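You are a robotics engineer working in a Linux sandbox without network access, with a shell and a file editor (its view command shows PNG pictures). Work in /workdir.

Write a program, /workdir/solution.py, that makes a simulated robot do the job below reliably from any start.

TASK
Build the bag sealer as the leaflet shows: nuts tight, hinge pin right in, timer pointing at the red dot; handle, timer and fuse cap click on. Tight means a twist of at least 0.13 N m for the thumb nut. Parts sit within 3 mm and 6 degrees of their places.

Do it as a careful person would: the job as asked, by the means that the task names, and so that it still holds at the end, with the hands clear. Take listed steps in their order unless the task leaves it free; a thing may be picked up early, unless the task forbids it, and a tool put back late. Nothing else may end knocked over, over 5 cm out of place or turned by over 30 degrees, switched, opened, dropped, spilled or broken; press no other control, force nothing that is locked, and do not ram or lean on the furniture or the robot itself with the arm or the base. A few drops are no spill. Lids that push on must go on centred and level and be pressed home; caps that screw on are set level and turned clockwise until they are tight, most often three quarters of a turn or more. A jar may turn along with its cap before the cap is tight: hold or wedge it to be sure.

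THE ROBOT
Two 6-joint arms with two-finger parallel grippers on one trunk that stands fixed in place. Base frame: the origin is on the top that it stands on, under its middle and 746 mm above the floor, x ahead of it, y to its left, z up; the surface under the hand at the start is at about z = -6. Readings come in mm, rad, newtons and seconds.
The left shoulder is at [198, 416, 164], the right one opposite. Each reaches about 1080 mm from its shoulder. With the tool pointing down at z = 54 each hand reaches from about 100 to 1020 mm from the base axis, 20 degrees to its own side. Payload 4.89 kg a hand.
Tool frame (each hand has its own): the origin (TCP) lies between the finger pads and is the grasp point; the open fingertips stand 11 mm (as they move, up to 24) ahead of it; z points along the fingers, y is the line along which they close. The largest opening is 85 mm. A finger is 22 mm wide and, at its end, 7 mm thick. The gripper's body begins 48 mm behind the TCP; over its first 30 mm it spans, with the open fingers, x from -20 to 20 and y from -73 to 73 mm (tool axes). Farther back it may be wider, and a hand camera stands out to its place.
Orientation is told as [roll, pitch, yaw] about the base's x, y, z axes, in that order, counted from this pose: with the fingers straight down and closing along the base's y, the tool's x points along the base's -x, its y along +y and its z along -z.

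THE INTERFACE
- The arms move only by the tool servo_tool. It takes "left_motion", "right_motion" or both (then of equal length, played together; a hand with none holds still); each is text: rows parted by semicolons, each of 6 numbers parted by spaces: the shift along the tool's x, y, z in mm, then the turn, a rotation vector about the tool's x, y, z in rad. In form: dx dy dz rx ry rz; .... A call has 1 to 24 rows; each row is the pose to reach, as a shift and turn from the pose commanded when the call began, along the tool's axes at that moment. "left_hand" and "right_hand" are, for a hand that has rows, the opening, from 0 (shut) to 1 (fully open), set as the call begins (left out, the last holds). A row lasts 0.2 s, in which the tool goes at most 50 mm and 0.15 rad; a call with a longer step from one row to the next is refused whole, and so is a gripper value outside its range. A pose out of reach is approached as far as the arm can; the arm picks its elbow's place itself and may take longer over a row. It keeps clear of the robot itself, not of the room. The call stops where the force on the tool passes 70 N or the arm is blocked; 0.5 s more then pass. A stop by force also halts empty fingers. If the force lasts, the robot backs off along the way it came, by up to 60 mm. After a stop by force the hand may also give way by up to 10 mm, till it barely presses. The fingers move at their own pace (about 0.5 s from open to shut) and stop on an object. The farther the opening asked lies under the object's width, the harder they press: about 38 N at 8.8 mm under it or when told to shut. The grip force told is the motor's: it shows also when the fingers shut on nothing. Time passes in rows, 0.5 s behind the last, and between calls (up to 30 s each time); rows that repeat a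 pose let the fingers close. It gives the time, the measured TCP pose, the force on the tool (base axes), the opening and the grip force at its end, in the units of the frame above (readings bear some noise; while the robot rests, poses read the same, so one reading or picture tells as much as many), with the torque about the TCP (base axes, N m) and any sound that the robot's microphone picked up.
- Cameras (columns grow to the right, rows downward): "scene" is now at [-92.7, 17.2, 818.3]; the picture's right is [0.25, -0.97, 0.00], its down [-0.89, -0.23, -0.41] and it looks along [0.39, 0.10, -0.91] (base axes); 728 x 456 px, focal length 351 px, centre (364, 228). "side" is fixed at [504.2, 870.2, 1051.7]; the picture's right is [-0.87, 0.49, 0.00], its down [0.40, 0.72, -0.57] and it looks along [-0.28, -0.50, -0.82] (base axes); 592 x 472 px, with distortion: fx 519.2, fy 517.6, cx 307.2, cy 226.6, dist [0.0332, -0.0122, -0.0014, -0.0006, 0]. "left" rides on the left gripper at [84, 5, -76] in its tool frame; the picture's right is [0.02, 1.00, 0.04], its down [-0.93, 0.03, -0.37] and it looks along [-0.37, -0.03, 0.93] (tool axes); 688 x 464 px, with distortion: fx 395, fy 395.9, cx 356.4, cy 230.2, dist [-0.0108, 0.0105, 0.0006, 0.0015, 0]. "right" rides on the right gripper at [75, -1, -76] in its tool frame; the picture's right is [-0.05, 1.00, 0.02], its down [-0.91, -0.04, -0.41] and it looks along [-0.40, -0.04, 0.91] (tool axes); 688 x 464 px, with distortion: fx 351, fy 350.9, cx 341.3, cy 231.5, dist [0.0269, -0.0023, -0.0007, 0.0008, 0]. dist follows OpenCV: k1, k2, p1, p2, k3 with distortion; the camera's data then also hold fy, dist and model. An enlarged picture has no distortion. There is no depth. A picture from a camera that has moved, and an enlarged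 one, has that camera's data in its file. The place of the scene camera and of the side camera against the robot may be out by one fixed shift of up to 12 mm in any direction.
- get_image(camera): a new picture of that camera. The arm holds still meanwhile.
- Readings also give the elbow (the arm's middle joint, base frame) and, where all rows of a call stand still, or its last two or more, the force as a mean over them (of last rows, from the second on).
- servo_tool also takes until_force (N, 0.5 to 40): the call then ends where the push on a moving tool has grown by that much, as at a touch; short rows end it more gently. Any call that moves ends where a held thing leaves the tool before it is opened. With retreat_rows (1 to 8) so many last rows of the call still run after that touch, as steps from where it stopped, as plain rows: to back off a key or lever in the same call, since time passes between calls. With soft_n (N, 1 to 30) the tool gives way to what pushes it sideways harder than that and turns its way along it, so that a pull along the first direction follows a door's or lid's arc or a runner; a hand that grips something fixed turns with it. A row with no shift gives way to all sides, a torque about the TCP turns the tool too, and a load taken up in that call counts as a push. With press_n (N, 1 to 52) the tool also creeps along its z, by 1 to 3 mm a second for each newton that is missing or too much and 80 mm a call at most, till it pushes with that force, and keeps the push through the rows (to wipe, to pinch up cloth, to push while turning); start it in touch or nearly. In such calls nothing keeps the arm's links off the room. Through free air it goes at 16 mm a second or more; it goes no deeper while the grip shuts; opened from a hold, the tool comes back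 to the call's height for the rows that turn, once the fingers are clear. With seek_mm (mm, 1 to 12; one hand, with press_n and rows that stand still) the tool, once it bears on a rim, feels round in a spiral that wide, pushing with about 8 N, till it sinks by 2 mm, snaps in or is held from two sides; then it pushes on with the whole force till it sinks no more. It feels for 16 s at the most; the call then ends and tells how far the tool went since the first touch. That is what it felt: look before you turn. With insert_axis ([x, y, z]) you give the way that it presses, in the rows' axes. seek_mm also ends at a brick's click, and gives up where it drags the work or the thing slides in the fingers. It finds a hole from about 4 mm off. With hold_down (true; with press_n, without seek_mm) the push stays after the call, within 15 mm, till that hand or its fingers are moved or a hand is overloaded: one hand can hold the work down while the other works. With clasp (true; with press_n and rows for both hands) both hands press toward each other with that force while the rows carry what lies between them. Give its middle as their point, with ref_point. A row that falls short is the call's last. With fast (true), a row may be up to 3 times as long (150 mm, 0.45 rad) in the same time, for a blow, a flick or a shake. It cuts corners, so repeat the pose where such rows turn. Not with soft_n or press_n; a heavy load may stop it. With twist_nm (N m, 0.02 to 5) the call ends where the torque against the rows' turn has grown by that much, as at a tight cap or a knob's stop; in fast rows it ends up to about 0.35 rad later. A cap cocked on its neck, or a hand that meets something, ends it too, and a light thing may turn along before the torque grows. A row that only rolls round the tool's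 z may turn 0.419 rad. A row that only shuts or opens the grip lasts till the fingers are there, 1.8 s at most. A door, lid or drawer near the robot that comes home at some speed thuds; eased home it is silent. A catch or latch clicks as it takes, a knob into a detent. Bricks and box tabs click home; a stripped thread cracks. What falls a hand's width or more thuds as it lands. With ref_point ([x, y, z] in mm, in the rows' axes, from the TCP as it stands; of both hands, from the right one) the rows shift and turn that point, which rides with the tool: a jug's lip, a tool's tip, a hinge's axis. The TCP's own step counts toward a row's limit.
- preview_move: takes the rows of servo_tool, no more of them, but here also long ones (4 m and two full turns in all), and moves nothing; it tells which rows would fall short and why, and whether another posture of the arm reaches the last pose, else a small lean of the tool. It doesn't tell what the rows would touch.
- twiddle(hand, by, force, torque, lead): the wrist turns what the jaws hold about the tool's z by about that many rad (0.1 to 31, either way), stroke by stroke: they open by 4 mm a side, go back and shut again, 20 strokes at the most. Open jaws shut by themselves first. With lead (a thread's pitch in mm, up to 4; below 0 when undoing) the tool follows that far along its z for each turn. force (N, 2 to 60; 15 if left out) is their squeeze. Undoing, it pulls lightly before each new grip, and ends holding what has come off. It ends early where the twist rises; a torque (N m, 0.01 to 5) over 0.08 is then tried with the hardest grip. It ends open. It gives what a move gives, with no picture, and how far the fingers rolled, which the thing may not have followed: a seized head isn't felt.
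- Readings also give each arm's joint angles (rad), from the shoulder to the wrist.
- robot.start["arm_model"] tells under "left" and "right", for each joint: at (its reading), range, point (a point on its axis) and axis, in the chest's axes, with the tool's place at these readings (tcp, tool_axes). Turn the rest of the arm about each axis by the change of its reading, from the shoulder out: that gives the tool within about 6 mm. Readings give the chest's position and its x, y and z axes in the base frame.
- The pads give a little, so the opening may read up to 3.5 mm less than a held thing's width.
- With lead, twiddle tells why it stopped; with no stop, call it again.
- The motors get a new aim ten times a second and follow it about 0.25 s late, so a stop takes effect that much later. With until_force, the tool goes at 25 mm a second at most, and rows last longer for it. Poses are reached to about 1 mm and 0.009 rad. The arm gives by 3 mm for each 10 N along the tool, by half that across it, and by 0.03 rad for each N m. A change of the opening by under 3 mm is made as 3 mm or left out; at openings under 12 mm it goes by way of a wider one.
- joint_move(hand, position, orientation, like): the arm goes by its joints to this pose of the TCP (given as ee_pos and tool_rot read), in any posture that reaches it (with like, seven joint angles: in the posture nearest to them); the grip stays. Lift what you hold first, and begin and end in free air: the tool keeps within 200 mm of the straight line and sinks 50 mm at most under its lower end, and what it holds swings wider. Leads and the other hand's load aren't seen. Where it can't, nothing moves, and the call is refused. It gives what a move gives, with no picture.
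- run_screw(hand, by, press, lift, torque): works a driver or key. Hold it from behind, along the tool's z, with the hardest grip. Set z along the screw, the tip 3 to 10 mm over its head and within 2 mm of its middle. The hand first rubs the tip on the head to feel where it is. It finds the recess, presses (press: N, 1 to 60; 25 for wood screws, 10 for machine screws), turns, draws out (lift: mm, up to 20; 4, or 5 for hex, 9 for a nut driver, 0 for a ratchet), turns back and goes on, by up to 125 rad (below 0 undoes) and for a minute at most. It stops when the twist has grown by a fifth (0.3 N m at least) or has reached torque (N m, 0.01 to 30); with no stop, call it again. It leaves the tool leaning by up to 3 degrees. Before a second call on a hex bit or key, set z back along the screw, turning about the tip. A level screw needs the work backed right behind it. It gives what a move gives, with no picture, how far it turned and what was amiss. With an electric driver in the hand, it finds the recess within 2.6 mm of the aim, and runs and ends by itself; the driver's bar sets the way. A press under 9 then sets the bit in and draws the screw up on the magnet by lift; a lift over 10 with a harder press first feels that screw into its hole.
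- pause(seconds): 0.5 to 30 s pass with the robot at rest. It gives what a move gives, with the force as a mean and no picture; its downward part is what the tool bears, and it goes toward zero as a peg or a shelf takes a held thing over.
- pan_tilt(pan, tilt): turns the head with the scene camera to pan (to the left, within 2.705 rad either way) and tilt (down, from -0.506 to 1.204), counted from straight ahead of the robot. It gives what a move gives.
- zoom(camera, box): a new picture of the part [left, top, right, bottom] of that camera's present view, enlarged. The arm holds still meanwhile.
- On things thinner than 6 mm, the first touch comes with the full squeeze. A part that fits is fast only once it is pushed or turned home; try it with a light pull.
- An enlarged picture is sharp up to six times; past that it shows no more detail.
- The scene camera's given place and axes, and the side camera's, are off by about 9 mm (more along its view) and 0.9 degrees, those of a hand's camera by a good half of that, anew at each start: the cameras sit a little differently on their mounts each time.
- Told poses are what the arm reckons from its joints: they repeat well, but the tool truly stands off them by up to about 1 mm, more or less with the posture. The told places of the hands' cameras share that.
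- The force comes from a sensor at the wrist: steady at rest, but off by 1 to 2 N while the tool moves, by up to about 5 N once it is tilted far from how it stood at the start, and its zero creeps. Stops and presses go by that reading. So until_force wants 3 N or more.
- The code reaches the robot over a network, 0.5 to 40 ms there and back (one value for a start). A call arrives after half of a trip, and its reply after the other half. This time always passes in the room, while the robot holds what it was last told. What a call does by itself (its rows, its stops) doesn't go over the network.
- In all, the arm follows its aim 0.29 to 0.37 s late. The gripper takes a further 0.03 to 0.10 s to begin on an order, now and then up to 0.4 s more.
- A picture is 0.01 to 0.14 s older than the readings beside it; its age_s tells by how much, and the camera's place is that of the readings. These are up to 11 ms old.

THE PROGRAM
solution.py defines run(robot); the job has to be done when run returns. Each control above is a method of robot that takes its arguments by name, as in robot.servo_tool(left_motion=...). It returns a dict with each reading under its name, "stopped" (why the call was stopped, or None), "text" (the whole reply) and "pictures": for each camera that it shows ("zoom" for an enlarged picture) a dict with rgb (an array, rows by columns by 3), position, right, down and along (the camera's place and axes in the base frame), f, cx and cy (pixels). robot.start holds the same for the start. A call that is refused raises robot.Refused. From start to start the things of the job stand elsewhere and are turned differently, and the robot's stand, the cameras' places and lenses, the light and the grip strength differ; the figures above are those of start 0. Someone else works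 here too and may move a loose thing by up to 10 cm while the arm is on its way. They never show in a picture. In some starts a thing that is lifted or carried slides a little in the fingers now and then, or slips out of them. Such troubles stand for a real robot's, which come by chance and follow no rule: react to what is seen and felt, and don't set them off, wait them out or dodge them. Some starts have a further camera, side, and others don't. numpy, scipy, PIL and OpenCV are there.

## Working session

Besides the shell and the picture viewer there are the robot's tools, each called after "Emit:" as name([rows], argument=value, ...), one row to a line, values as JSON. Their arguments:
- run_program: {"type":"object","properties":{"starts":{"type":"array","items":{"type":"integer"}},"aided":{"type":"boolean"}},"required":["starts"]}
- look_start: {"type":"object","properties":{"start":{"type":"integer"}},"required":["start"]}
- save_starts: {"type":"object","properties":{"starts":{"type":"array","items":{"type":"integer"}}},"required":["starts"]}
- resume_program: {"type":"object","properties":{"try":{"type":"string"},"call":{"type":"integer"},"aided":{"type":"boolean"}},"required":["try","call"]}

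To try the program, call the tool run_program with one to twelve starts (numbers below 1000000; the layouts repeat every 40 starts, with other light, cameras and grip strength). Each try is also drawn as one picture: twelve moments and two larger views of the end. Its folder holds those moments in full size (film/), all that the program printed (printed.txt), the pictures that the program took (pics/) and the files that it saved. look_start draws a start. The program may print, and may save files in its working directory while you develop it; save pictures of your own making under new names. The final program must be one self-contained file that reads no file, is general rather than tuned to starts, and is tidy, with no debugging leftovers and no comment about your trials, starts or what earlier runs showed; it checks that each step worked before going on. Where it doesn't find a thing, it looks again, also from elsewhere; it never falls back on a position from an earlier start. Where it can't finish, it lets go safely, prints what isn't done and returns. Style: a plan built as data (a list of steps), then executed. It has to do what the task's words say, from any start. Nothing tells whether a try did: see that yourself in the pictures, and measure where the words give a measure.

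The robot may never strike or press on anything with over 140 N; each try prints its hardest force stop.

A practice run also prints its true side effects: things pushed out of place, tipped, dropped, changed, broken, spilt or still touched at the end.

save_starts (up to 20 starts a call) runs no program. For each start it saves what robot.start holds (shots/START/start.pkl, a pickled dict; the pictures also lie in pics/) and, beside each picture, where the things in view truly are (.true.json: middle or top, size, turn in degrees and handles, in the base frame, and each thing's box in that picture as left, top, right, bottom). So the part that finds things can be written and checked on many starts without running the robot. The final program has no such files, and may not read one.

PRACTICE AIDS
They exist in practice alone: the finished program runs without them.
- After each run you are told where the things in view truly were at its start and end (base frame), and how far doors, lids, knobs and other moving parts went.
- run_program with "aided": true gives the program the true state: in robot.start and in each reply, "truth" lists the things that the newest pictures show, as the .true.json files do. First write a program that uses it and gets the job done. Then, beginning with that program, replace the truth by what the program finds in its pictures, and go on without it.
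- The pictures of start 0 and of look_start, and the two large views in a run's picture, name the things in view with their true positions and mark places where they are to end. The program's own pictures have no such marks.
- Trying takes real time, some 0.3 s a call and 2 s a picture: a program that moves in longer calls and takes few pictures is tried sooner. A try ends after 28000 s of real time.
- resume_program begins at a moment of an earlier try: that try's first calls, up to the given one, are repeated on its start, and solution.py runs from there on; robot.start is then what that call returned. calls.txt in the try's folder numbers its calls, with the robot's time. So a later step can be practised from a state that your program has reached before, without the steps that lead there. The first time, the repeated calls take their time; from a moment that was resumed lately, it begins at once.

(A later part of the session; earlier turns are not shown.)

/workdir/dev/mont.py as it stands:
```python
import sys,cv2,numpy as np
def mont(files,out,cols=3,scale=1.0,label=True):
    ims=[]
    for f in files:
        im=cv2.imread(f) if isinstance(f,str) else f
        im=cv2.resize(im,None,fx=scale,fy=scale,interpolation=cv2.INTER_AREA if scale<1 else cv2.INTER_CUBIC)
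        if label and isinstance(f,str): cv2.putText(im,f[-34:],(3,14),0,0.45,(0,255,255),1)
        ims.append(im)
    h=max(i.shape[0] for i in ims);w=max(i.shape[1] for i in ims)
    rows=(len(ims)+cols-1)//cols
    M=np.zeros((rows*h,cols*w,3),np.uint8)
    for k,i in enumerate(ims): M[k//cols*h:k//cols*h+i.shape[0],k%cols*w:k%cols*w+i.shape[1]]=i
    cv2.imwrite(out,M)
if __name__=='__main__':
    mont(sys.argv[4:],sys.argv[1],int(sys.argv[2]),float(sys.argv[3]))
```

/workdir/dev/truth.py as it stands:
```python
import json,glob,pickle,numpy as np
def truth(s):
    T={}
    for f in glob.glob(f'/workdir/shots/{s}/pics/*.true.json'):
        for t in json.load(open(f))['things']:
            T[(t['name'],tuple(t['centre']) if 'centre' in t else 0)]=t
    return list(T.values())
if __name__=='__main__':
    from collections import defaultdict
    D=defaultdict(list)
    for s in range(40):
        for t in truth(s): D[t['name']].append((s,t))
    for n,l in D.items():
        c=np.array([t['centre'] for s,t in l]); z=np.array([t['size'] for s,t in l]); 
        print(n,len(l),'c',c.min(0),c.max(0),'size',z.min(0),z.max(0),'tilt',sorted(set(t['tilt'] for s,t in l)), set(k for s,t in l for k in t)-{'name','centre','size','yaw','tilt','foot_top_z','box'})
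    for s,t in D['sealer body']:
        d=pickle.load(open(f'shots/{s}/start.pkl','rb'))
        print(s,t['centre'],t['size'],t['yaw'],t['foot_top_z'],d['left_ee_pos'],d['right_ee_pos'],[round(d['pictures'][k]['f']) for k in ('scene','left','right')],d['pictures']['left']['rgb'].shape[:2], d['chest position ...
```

Emit:
run_program(starts=[8], aided=true)

```text
start 8: the program ran to its end; ended at 29 s after 64 calls; force stops 0; side effects: none; picture: runs/004_start8/film.png
truly, at the start (base frame, mm): sealer body middle [353.0, -52.0, 50.0], turned 168.0 degrees; insulating bar middle [278.0, -251.0, 22.0], turned 18.0 degrees; heating strip middle [372.0, 217.0, 19.0], turned 5.0 degrees; non-stick cover middle [302.0, -326.0, 19.0], turned 18.0 degrees; clamp strip middle [369.0, 306.0, 19.0], turned -170.0 degrees; clamp strip middle [372.0, 254.0, 19.0], turned 1.0 degrees; ceramic fuse middle [363.0, 344.0, 24.0], turned 39.0 degrees; pressure arm middle [347.0, -414.0, 30.0], turned -175.0 degrees; hinge pin middle [506.0, 332.0, 15.0], turned -92.0 degrees; thumb nut middle [239.0, 268.0, 14.0], turned 79.0 degrees; thumb nut middle [298.0, 407.0, 14.0], turned 41.0 degrees; thumb nut middle [321.0, 332.0, 14.0], turned -112.0 degrees; thumb nut middle [347.0, 369.0, 14.0], turned 2.0 degrees; fuse cap middle [199.0, 415.0, 9.0], turned -91.0 degrees; timer knob middle [518.0, 396.0, 17.0], turned -129.0 degrees; arm handle middle [510.0, 260.0, 24.0], turned -106.0 degrees
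truly, at the end (base frame, mm): sealer body middle [353.0, -52.0, 50.0], turned 168.0 degrees; insulating bar middle [278.0, -251.0, 22.0], turned 18.0 degrees; heating strip middle [372.0, 217.0, 19.0], turned 5.0 degrees; non-stick cover middle [302.0, -326.0, 19.0], turned 18.0 degrees; clamp strip middle [369.0, 306.0, 19.0], turned -170.0 degrees; clamp strip middle [372.0, 254.0, 19.0], turned 1.0 degrees; ceramic fuse middle [363.0, 344.0, 24.0], turned 39.0 degrees; pressure arm middle [347.0, -414.0, 30.0], turned -175.0 degrees; hinge pin middle [506.0, 332.0, 15.0], turned -92.0 degrees; thumb nut middle [239.0, 268.0, 14.0], turned 79.0 degrees; thumb nut middle [298.0, 407.0, 14.0], turned 41.0 degrees; thumb nut middle [321.0, 332.0, 14.0], turned -112.0 degrees; thumb nut middle [347.0, 369.0, 14.0], turned 2.0 degrees; fuse cap middle [199.0, 415.0, 9.0], turned -91.0 degrees; timer knob middle [518.0, 396.0, 17.0], turned -129.0 degrees; arm handle middle [510.0, 260.0, 24.0], turned -106.0 degrees
ox': [158, 114, 298, 209]} -> None ['zoom'] 0.36 None
servo_tool {} -> None [] 1.49 18.0
get_image {'camera': 'left'} -> None ['left'] 0.55 None
zoom {'camera': 'left', 'box': [255, 92, 394, 186]} -> None ['zoom'] 0.34 None
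zoom {'camera': 'left', 'box': [524, 115, 653, 202]} -> None ['zoom'] 0.33 None
zoom {'camera': 'left', 'box': [216, 29, 367, 131]} -> None ['zoom'] 0.34 None
zoom {'camera': 'left', 'box': [0, 0, 190, 128]} -> None ['zoom'] 0.33 None
zoom {'camera': 'left', 'box': [512, 0, 688, 118]} -> None ['zoom'] 0.31 None
zoom {'camera': 'left', 'box': [480, 208, 596, 286]} -> None ['zoom'] 0.34 None
zoom {'camera': 'left', 'box': [381, 220, 510, 307]} -> None ['zoom'] 0.35 None
zoom {'camera': 'left', 'box': [170, 221, 293, 305]} -> None ['zoom'] 0.33 None
servo_tool {} -> None [] 1.7 21.4
servo_tool {} -> None [] 1.04 23.3
get_image {'camera': 'right'} -> None ['right'] 0.57 None
zoom {'camera': 'right', 'box': [149, 49, 352, 185]} -> None ['zoom'] 0.36 None
zoom {'camera': 'right', 'box': [69, 286, 256, 412]} -> None ['zoom'] 0.32 None
zoom {'camera': 'right', 'box': [243, 290, 420, 409]} -> None ['zoom'] 0.33 None
zoom {'camera': 'right', 'box': [278, 49, 470, 179]} -> None ['zoom'] 0.35 None
servo_tool {} -> None [] 1.4 26.1
get_image {'camera': 'right'} -> None ['right'] 0.53 None
zoom {'camera': 'right', 'box': [287, 57, 556, 239]} -> None ['zoom'] 0.36 None
zoom {'camera': 'right', 'box': [0, 106, 245, 272]} -> None ['zoom'] 0.33 None
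zoom {'camera': 'right', 'box': [163, 203, 332, 317]} -> None ['zoom'] 0.34 None
zoom {'camera': 'right', 'box': [372, 139, 575, 275]} -> None ['zoom'] 0.34 None
servo_tool {} -> None [] 0.7 27.4
get_image {'camera': 'right'} -> None ['right'] 0.45 None
zoom {'camera': 'right', 'box': [280, 22, 575, 220]} -> None ['zoom'] 0.35 None
zoom {'camera': 'right', 'box': [0, 114, 240, 277]} -> None ['zoom'] 0.38 None
zoom {'camera': 'right', 'box': [186, 200, 357, 315]} -> None ['zoom'] 0.39 None
zoom {'camera': 'right', 'box': [389, 109, 611, 259]} -> None ['zoom'] 0.35 None
servo_tool {} -> None [] 0.51 28.5
get_image {'camera': 'right'} -> None ['right'] 0.5 None
zoom {'camera': 'right', 'box': [225, 341, 341, 419]} -> None ['zoom'] 0.35 None
zoom {'camera': 'right', 'box': [307, 339, 423, 417]} -> None ['zoom'] 0.44 None
zoom {'camera': 'right', 'box': [389, 337, 505, 415]} -> None ['zoom'] 0.34 None
get_image {'camera': 'side'} -> None ['side'] 0.36 None
get_image {'camera': 'scene'} -> None ['scene'] 0.38 None
```

```bash
cd /workdir; grep servo runs/004_start8/printed.txt; ls runs/004_start8/pics/*.png | xargs -n1 basename | tr '\n' ' '; python3 dev/mont.py /tmp/m.png 3 0.95 runs/004_start8/pics/0{04,05,06,09,10,11,14,15,16}_zoom.png
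```

```text
servo_tool {} -> None [] 1.68 2.3
servo_tool {} -> None [] 2.72 6.5
servo_tool {} -> None [] 1.73 9.6
servo_tool {} -> None [] 1.84 12.8
servo_tool {} -> None [] 1.13 15.1
servo_tool {} -> None [] 1.49 18.0
servo_tool {} -> None [] 1.7 21.4
servo_tool {} -> None [] 1.04 23.3
servo_tool {} -> None [] 1.4 26.1
servo_tool {} -> None [] 0.7 27.4
servo_tool {} -> None [] 0.51 28.5
000_left.png 000_right.png 000_scene.png 000_side.png 004_left.png 005_zoom.png 006_zoom.png 007_zoom.png 009_left.png 010_zoom.png 011_zoom.png 012_zoom.png 015_left.png 016_zoom.png 017_zoom.png 018_zoom.png 019_side.png 020_scene.png 022_left.png 023_zoom.png 024_zoom.png 025_zoom.png 026_zoom.png 027_zoom.png 028_zoom.png 029_zoom.png 030_zoom.png 033_left.png 034_zoom.png 035_zoom.png 036_zoom.png 037_zoom.png 038_zoom.png 039_zoom.png 040_zoom.png 041_zoom.png 045_right.png 046_zoom.png 047_zoom.png 048_zoom.png 049_zoom.png 051_right.png 052_zoom.png 053_zoom.png 054_zoom.png 055_zoom.png 057_right.png 058_zoom.png 059_zoom.png 060_zoom.png 061_zoom.png 064_right.png 065_zoom.png 066_zoom.png 067_zoom.png 068_side.png 069_scene.png [ WARN:0@0.008] global loadsave.cpp:275 findDecoder imread_('runs/004_start8/pics/004_zoom.png'): can't open/read file: check file path/integrity
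Traceback (most recent call last):
  File "/workdir/dev/mont.py", line 15, in <module>
    mont(sys.argv[4:],sys.argv[1],int(sys.argv[2]),float(sys.argv[3]))
    ~~~~^^^^^^^^^^^^^^^^^^^^^^^^^^^^^^^^^^^^^^^^^^^^^^^^^^^^^^^^^^^^^^
  File "/workdir/dev/mont.py", line 6, in mont
    im=cv2.resize(im,None,fx=scale,fy=scale,interpolation=cv2.INTER_AREA if scale<1 else cv2.INTER_CUBIC)
cv2.error: OpenCV(4.12.0) /io/opencv/modules/imgproc/src/resize.cpp:4208: error: (-215:Assertion failed) !ssize.empty() in function 'resize'
```

View /tmp/m.png

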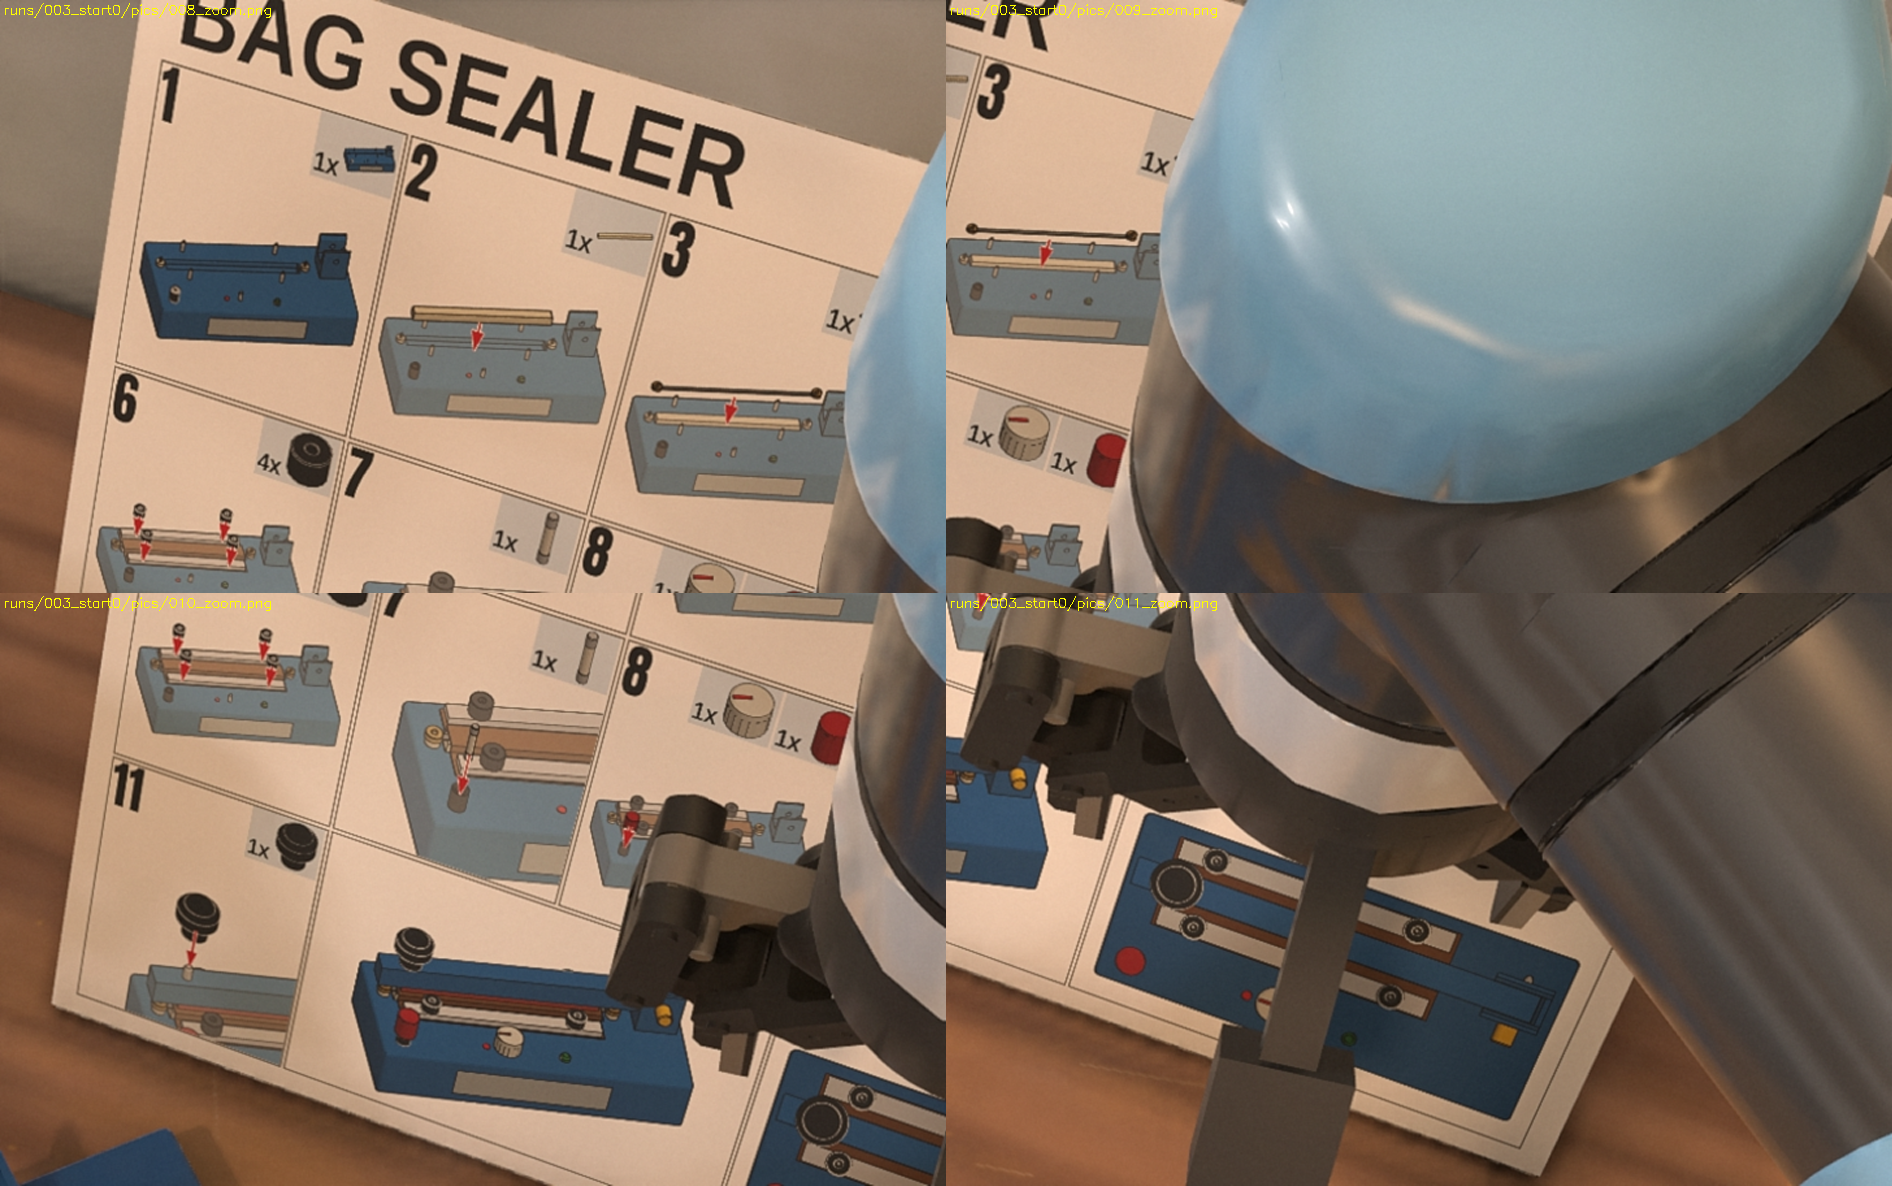

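```bash
cd /workdir; cat runs/004_start8/calls.txt | head -20; python3 dev/mont.py /tmp/m.png 3 0.95 runs/004_start8/pics/0{05,06,07,10,11,12,16,17,18}_zoom.png
```

```text
1 2.3 s servo_tool
2 6.5 s servo_tool
3 6.5 s get_image
4 6.5 s zoom
5 6.5 s zoom
6 6.6 s zoom
7 9.6 s servo_tool
8 9.6 s get_image
9 9.6 s zoom
10 9.7 s zoom
11 9.7 s zoom
12 12.8 s servo_tool
13 12.8 s get_image
14 12.8 s zoom
15 12.9 s zoom
16 12.9 s zoom
17 12.9 s get_image
18 13.0 s get_image
19 15.1 s servo_tool
20 15.1 s get_image
```

View /tmp/m.png

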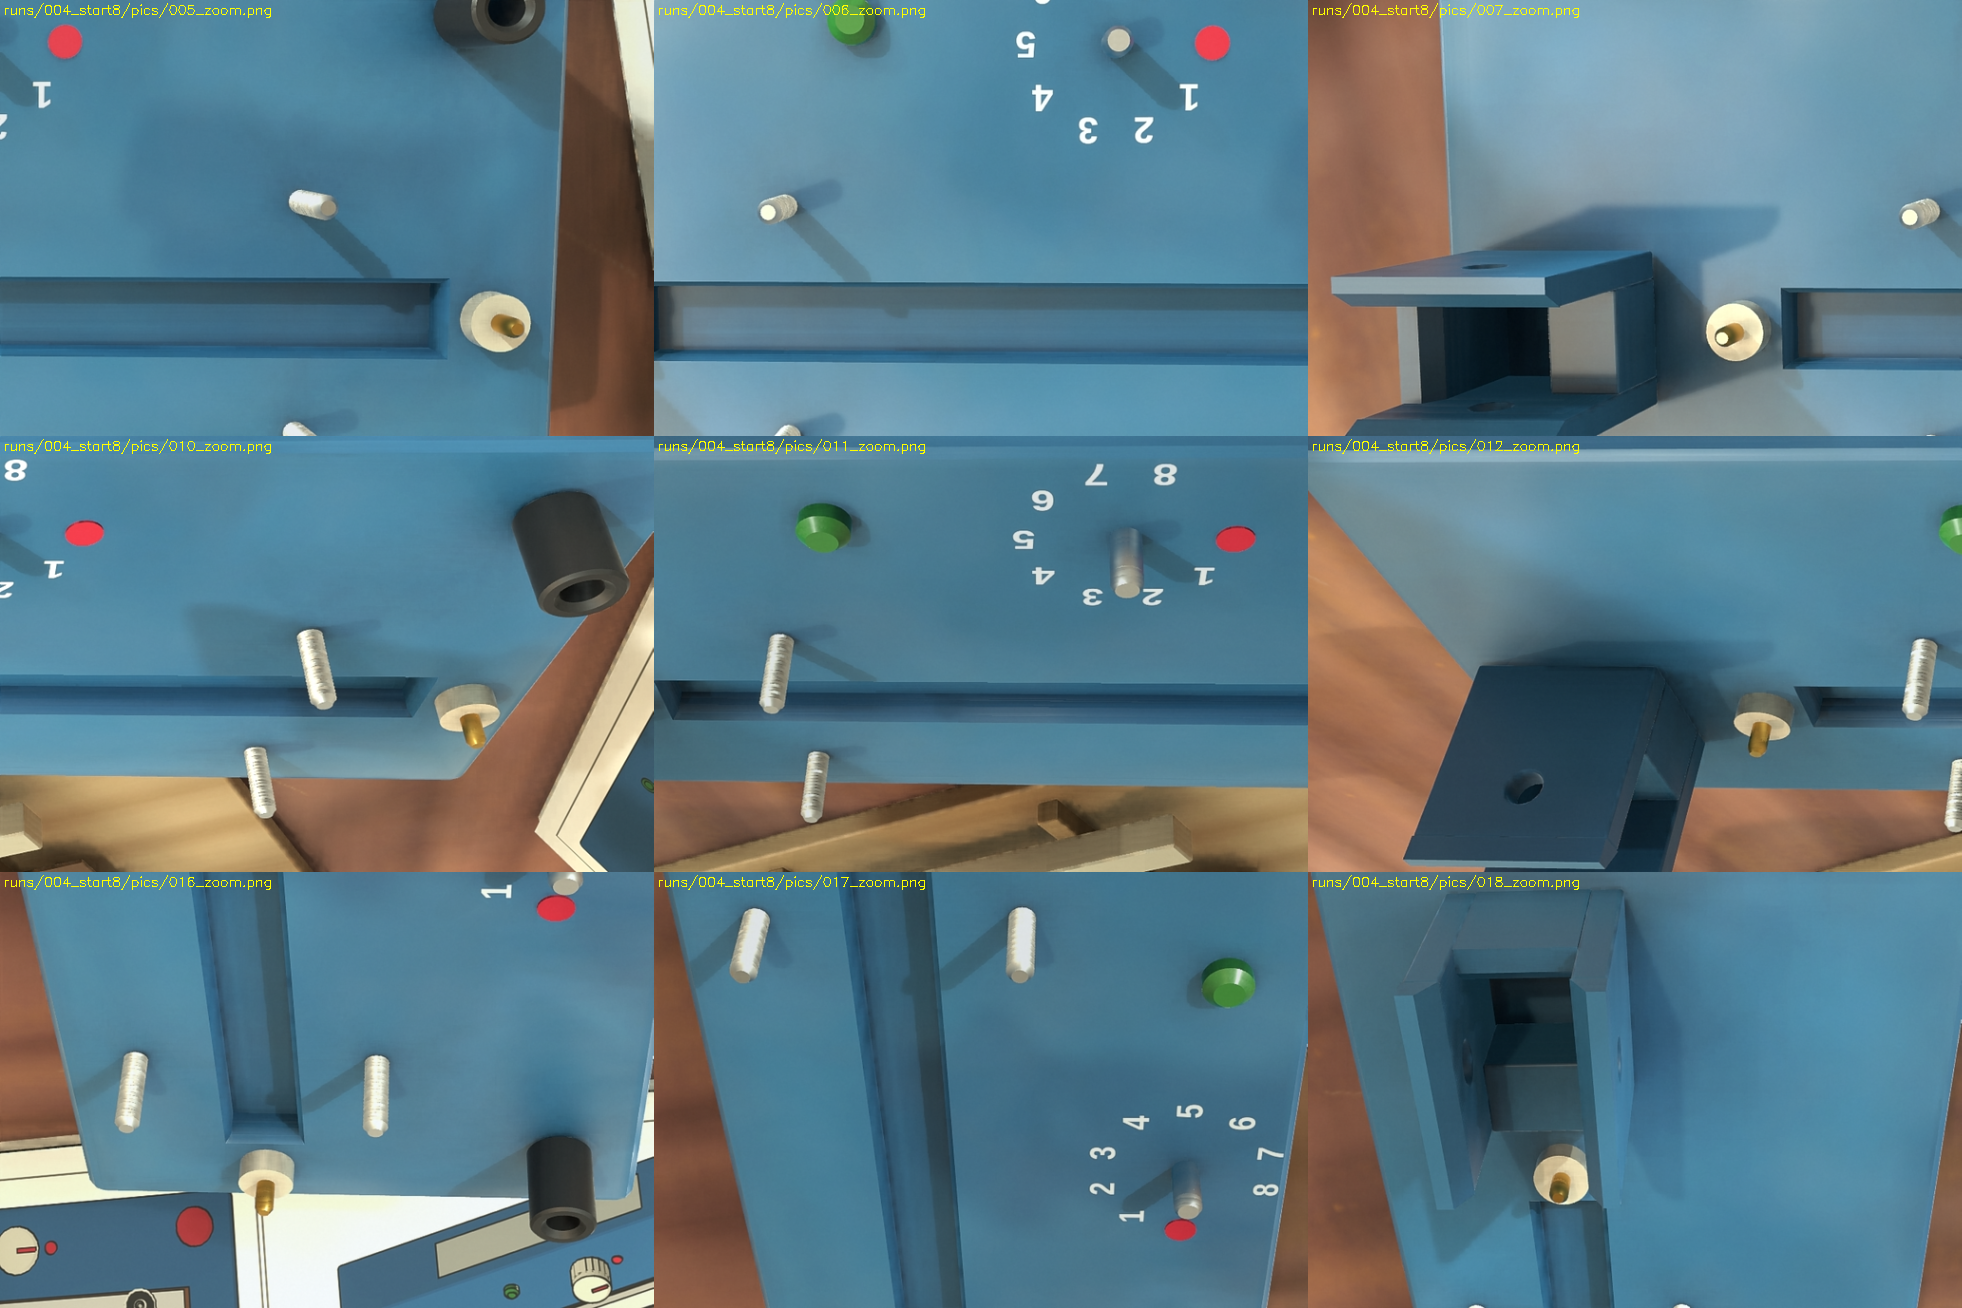

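```bash
cd /workdir; P=runs/004_start8/pics; python3 dev/mont.py /tmp/m.png 4 0.7 $P/022_left.png $P/0{23,24,25,26,27,29,30}_zoom.png $P/033_left.png $P/0{34,35,36,37,38,39,41}_zoom.png;  python3 dev/mont.py /tmp/m2.png 4 0.7 $P/045_right.png $P/0{46,47,49}_zoom.png $P/051_right.png $P/0{52,53,55}_zoom.png $P/0{58,59,60}_zoom.png $P/068_side.png
```

```text
(no output)
```

View /tmp/m.png

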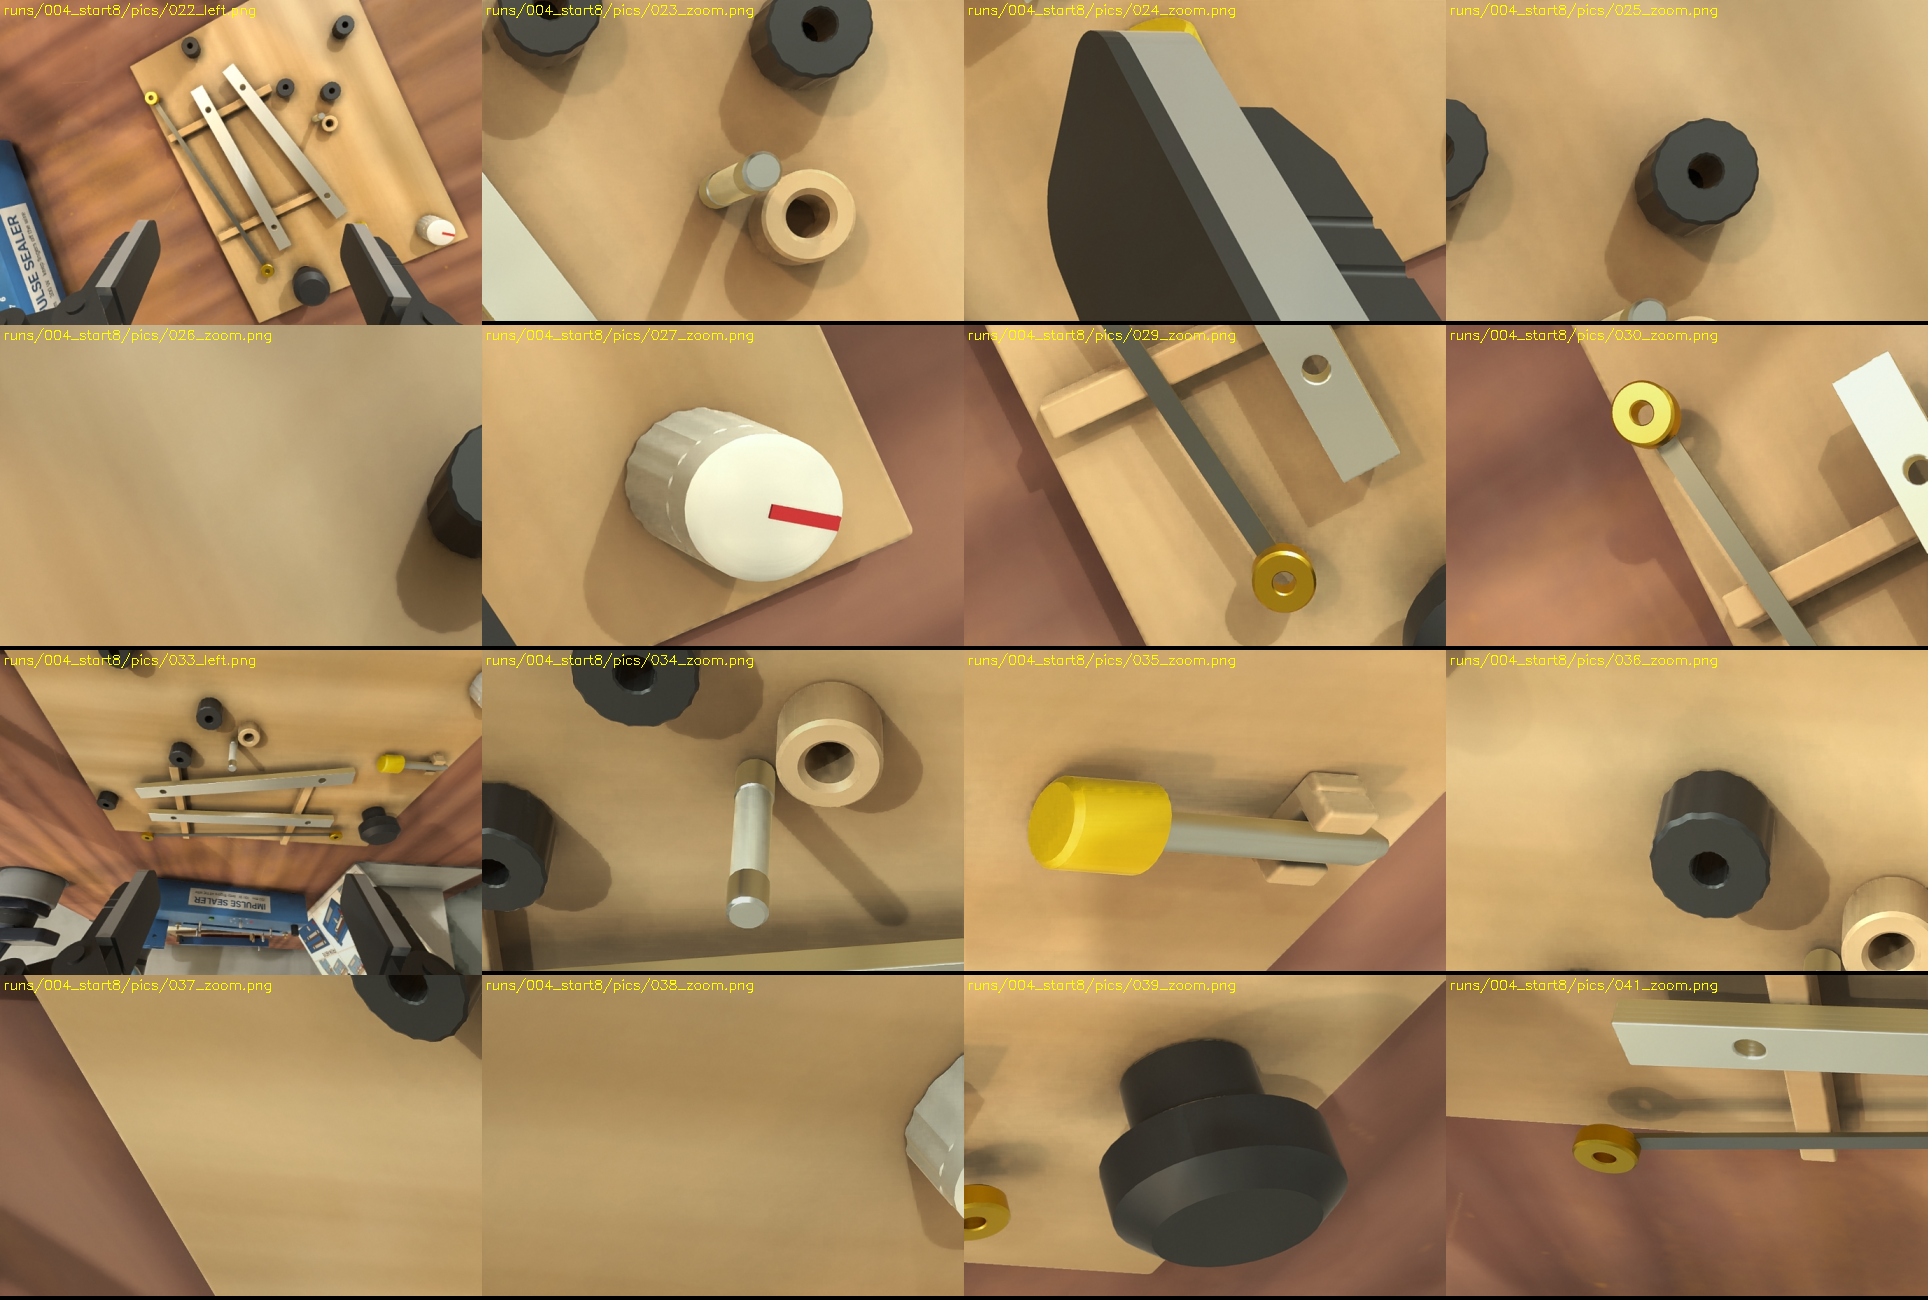

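View /tmp/m2.png

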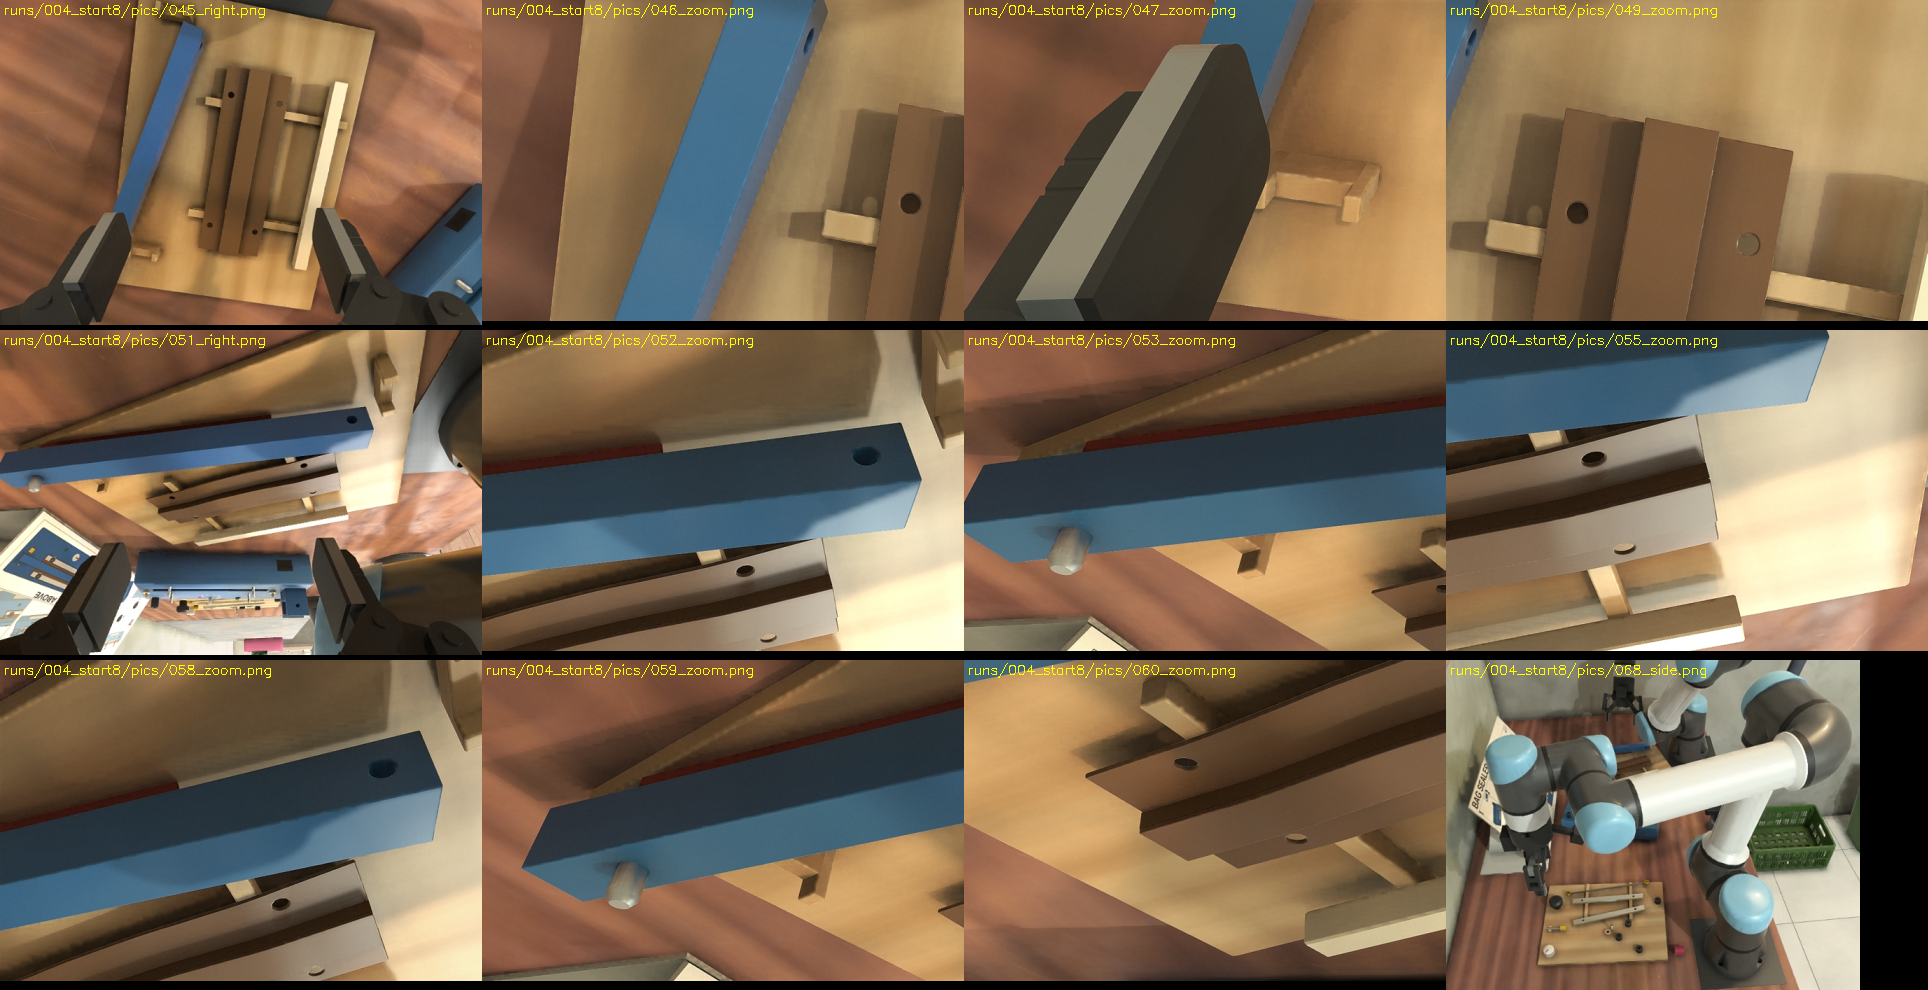

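Emit:
save_starts(starts=[40,46,48,86,1046,5002])

```text
shots/40: start.pkl, pics/000_scene.true.json, pics/000_right.true.json, pics/000_left.true.json, pics/000_side.true.json
shots/46: start.pkl, pics/000_scene.true.json, pics/000_right.true.json, pics/000_left.true.json, pics/000_side.true.json
shots/48: start.pkl, pics/000_scene.true.json, pics/000_right.true.json, pics/000_left.true.json, pics/000_side.true.json
shots/86: start.pkl, pics/000_scene.true.json, pics/000_right.true.json, pics/000_left.true.json, pics/000_side.true.json
shots/1046: start.pkl, pics/000_scene.true.json, pics/000_right.true.json, pics/000_left.true.json, pics/000_side.true.json
shots/5002: start.pkl, pics/000_scene.true.json, pics/000_right.true.json, pics/000_left.true.json, pics/000_side.true.json
```

```bash
cd /workdir/dev; cat > t4.py <<'E'
from truth import *
for s in (0,40,6,46,86,1046,2,5002):
    print(s,[(t['name'][:8],[int(v) for v in t['centre']],int(t['yaw']),t['tilt'],t['size'][0]) for t in sorted(truth(s),key=lambda t:t['name'])])
import cv2
from mont import mont
ims=[]
for s in range(40):
    c=pickle.load(open(f'/workdir/shots/{s}/start.pkl','rb'))['pictures']['scene']
    X,Y=np.meshgrid(np.arange(950,-350,-4.),np.arange(1000,-1100,-4.),indexing='ij')
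    P=np.stack([X,Y,0*X-4],-1)-c['position']
    z=P@c['along'];u=c['cx']+c['f']*(P@c['right'])/z;v=c['cy']+c['f']*(P@c['down'])/z
    im=cv2.remap(c['rgb'][...,::-1].copy(),u.astype('f'),v.astype('f'),1)
    for y in range(-900,-400,100): cv2.line(im,((1000-y)//4,0),((1000-y)//4,400),(0,255,0) if y!=-500 else (0,0,255))
    for x in (0,600,700,800): cv2.line(im,(0,(950-x)//4),(600,(950-x)//4),(0,255,0))
    cv2.putText(im,str(s),(5,20),0,0.7,(0,255,255),2)
    ims.append(im)
mont(ims[:20],'/tmp/m.png',4,0.95);mont(ims[20:],'/tmp/m2.png',4,0.95)
E
python3 t4.py; ls ../shots/{40,46,48,86,1046,5002}/pics/*side.png
```

```text
0 [('arm hand', [514, 555, 17], 16, 0, 34.0), ('ceramic ', [373, 509, 17], -130, 0, 6.0), ('clamp st', [364, 464, 12], -178, 0, 179.0), ('clamp st', [355, 419, 12], 5, 0, 179.0), ('fuse cap', [446, 537, 13], -167, 0, 20.0), ('heating ', [356, 377, 12], -172, 0, 221.0), ('hinge pi', [487, 493, 9], -91, 90, 13.0), ('insulati', [192, -113, 15], -6, 0, 189.0), ('non-stic', [201, -178, 12], -14, 0, 185.0), ('pressure', [171, -275, 25], -6, 1, 265.0), ('sealer b', [275, 157, 42], 40, 0, 283.0), ('thumb nu', [225, 452, 8], 21, 0, 17.0), ('thumb nu', [261, 565, 8], -123, 0, 17.0), ('thumb nu', [288, 538, 8], -158, 0, 17.0), ('thumb nu', [249, 580, 8], 26, 0, 17.0), ('timer kn', [504, 413, 11], -68, 0, 25.0)]
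40 [('arm hand', [514, 555, 17], 16, 0, 34.0), ('ceramic ', [373, 509, 17], -130, 0, 6.0), ('clamp st', [364, 464, 12], -178, 0, 179.0), ('clamp st', [355, 419, 12], 5, 0, 179.0), ('fuse cap', [446, 537, 13], -167, 0, 20.0), ('heating ', [356, 377, 12], -172, 0, 221.0), ('hinge pi', [487, 493, 9], -91, 90, 13.0), ('insulati', [192, -113, 15], -6, 0, 189.0), ('non-stic', [201, -178, 12], -14, 0, 185.0), ('pressure', [171, -275, 25], -6, 1, 265.0), ('sealer b', [275, 157, 42], 40, 0, 283.0), ('thumb nu', [225, 452, 8], 21, 0, 17.0), ('thumb nu', [261, 565, 8], -123, 0, 17.0), ('thumb nu', [288, 538, 8], -158, 0, 17.0), ('thumb nu', [249, 580, 8], 26, 0, 17.0), ('timer kn', [504, 413, 11], -68, 0, 25.0)]
6 [('arm hand', [514, 369, 7], 16, 180, 35.0), ('ceramic ', [296, 230, 15], -60, 0, 6.0), ('clamp st', [314, 203, 10], 19, 0, 187.0), ('clamp st', [325, 170, 10], -160, 0, 187.0), ('fuse cap', [144, 187, 3], -62, 0, 21.0), ('heating ', [332, 121, 10], 32, 0, 231.0), ('hinge pi', [430, 277, 7], -75, 90, 14.0), ('insulati', [388, -361, 13], -174, 0, 197.0), ('non-stic', [386, -437, 10], 6, 0, 193.0), ('pressure', [391, -525, 25], 6, 0, 277.0), ('sealer b', [343, -105, 42], -146, 0, 296.0), ('thumb nu', [196, 224, 6], 97, 0, 18.0), ('thumb nu', [243, 340, -1], 12, 90, 18.0), ('thumb nu', [340, 268, 6], 120, 0, 18.0), ('thumb nu', [252, 294, 6], 169, 0, 18.0), ('timer kn', [136, 304, 4], 115, 26, 26.0)]
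46 [('arm hand', [514, 369, 7], 16, 180, 35.0), ('ceramic ', [296, 230, 15], -60, 0, 6.0), ('clamp st', [314, 203, 10], 19, 0, 187.0), ('clamp st', [325, 170, 10], -160, 0, 187.0), ('fuse cap', [144, 187, 3], -62, 0, 21.0), ('heating ', [332, 121, 10], 32, 0, 231.0), ('hinge pi', [430, 277, 7], -75, 90, 14.0), ('insulati', [388, -361, 13], -174, 0, 197.0), ('non-stic', [386, -437, 10], 6, 0, 193.0), ('pressure', [391, -525, 25], 6, 0, 277.0), ('sealer b', [343, -105, 42], -146, 0, 296.0), ('thumb nu', [196, 224, 6], 97, 0, 18.0), ('thumb nu', [243, 340, -1], 12, 90, 18.0), ('thumb nu', [340, 268, 6], 120, 0, 18.0), ('thumb nu', [252, 294, 6], 169, 0, 18.0), ('timer kn', [136, 304, 4], 115, 26, 26.0)]
86 [('arm hand', [514, 369, 7], 16, 180, 35.0), ('ceramic ', [296, 230, 15], -60, 0, 6.0), ('clamp st', [314, 203, 10], 19, 0, 187.0), ('clamp st', [325, 170, 10], -160, 0, 187.0), ('fuse cap', [144, 187, 3], -62, 0, 21.0), ('heating ', [332, 121, 10], 32, 0, 231.0), ('hinge pi', [430, 277, 7], -75, 90, 14.0), ('insulati', [388, -361, 13], -174, 0, 197.0), ('non-stic', [386, -437, 10], 6, 0, 193.0), ('pressure', [391, -525, 25], 6, 0, 277.0), ('sealer b', [343, -105, 42], -146, 0, 296.0), ('thumb nu', [196, 224, 6], 97, 0, 18.0), ('thumb nu', [243, 340, -1], 12, 90, 18.0), ('thumb nu', [340, 268, 6], 120, 0, 18.0), ('thumb nu', [252, 294, 6], 169, 0, 18.0), ('timer kn', [136, 304, 4], 115, 26, 26.0)]
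1046 [('arm hand', [514, 369, 7], 16, 180, 35.0), ('ceramic ', [296, 230, 15], -60, 0, 6.0), ('clamp st', [314, 203, 10], 19, 0, 187.0), ('clamp st', [325, 170, 10], -160, 0, 187.0), ('fuse cap', [144, 187, 3], -62, 0, 21.0), ('heating ', [332, 121, 10], 32, 0, 231.0), ('hinge pi', [430, 277, 7], -75, 90, 14.0), ('insulati', [388, -361, 13], -174, 0, 197.0), ('non-stic', [386, -437, 10], 6, 0, 193.0), ('pressure', [391, -525, 25], 6, 0, 277.0), ('sealer b', [343, -105, 42], -146, 0, 296.0), ('thumb nu', [196, 224, 6], 97, 0, 18.0), ('thumb nu', [243, 340, -1], 12, 90, 18.0), ('thumb nu', [340, 268, 6], 120, 0, 18.0), ('thumb nu', [252, 294, 6], 169, 0, 18.0), ('timer kn', [136, 304, 4], 115, 26, 26.0)]
2 [('arm hand', [509, 24, 11], 9, 0, 35.0), ('ceramic ', [350, 163, 20], 97, 0, 6.0), ('clamp st', [356, 123, 15], -159, 0, 184.0), ('clamp st', [366, 83, 15], 21, 0, 184.0), ('fuse cap', [497, 233, 16], 56, 0, 20.0), ('heating ', [375, 36, 14], -166, 0, 226.0), ('hinge pi', [476, 188, 11], -77, 90, 14.0), ('insulati', [373, -414, 18], -19, 0, 193.0), ('non-stic', [347, -487, 14], -19, 0, 189.0), ('pressure', [255, -625, 6], 170, 98, 272.0), ('sealer b', [329, -196, 45], 22, 0, 290.0), ('thumb nu', [250, 64, 10], -89, 0, 17.0), ('thumb nu', [202, 247, 1], 84, 0, 17.0), ('thumb nu', [289, 143, 10], -31, 0, 17.0), ('thumb nu', [290, 206, 10], -163, 0, 17.0), ('timer kn', [495, 105, 13], -170, 0, 25.0)]
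5002 [('arm hand', [509, 24, 11], 9, 0, 35.0), ('ceramic ', [350, 163, 20], 97, 0, 6.0), ('clamp st', [356, 123, 15], -159, 0, 184.0), ('clamp st', [366, 83, 15], 21, 0, 184.0), ('fuse cap', [497, 233, 16], 56, 0, 20.0), ('heating ', [375, 36, 14], -166, 0, 226.0), ('hinge pi', [476, 188, 11], -77, 90, 14.0), ('insulati', [373, -414, 18], -19, 0, 193.0), ('non-stic', [347, -487, 14], -19, 0, 189.0), ('pressure', [255, -625, 6], 170, 98, 272.0), ('sealer b', [329, -196, 45], 22, 0, 290.0), ('thumb nu', [250, 64, 10], -89, 0, 17.0), ('thumb nu', [202, 247, 1], 84, 0, 17.0), ('thumb nu', [289, 143, 10], -31, 0, 17.0), ('thumb nu', [290, 206, 10], -163, 0, 17.0), ('timer kn', [495, 105, 13], -170, 0, 25.0)]
../shots/1046/pics/000_side.png
../shots/40/pics/000_side.png
../shots/46/pics/000_side.png
../shots/48/pics/000_side.png
../shots/5002/pics/000_side.png
../shots/86/pics/000_side.png
```

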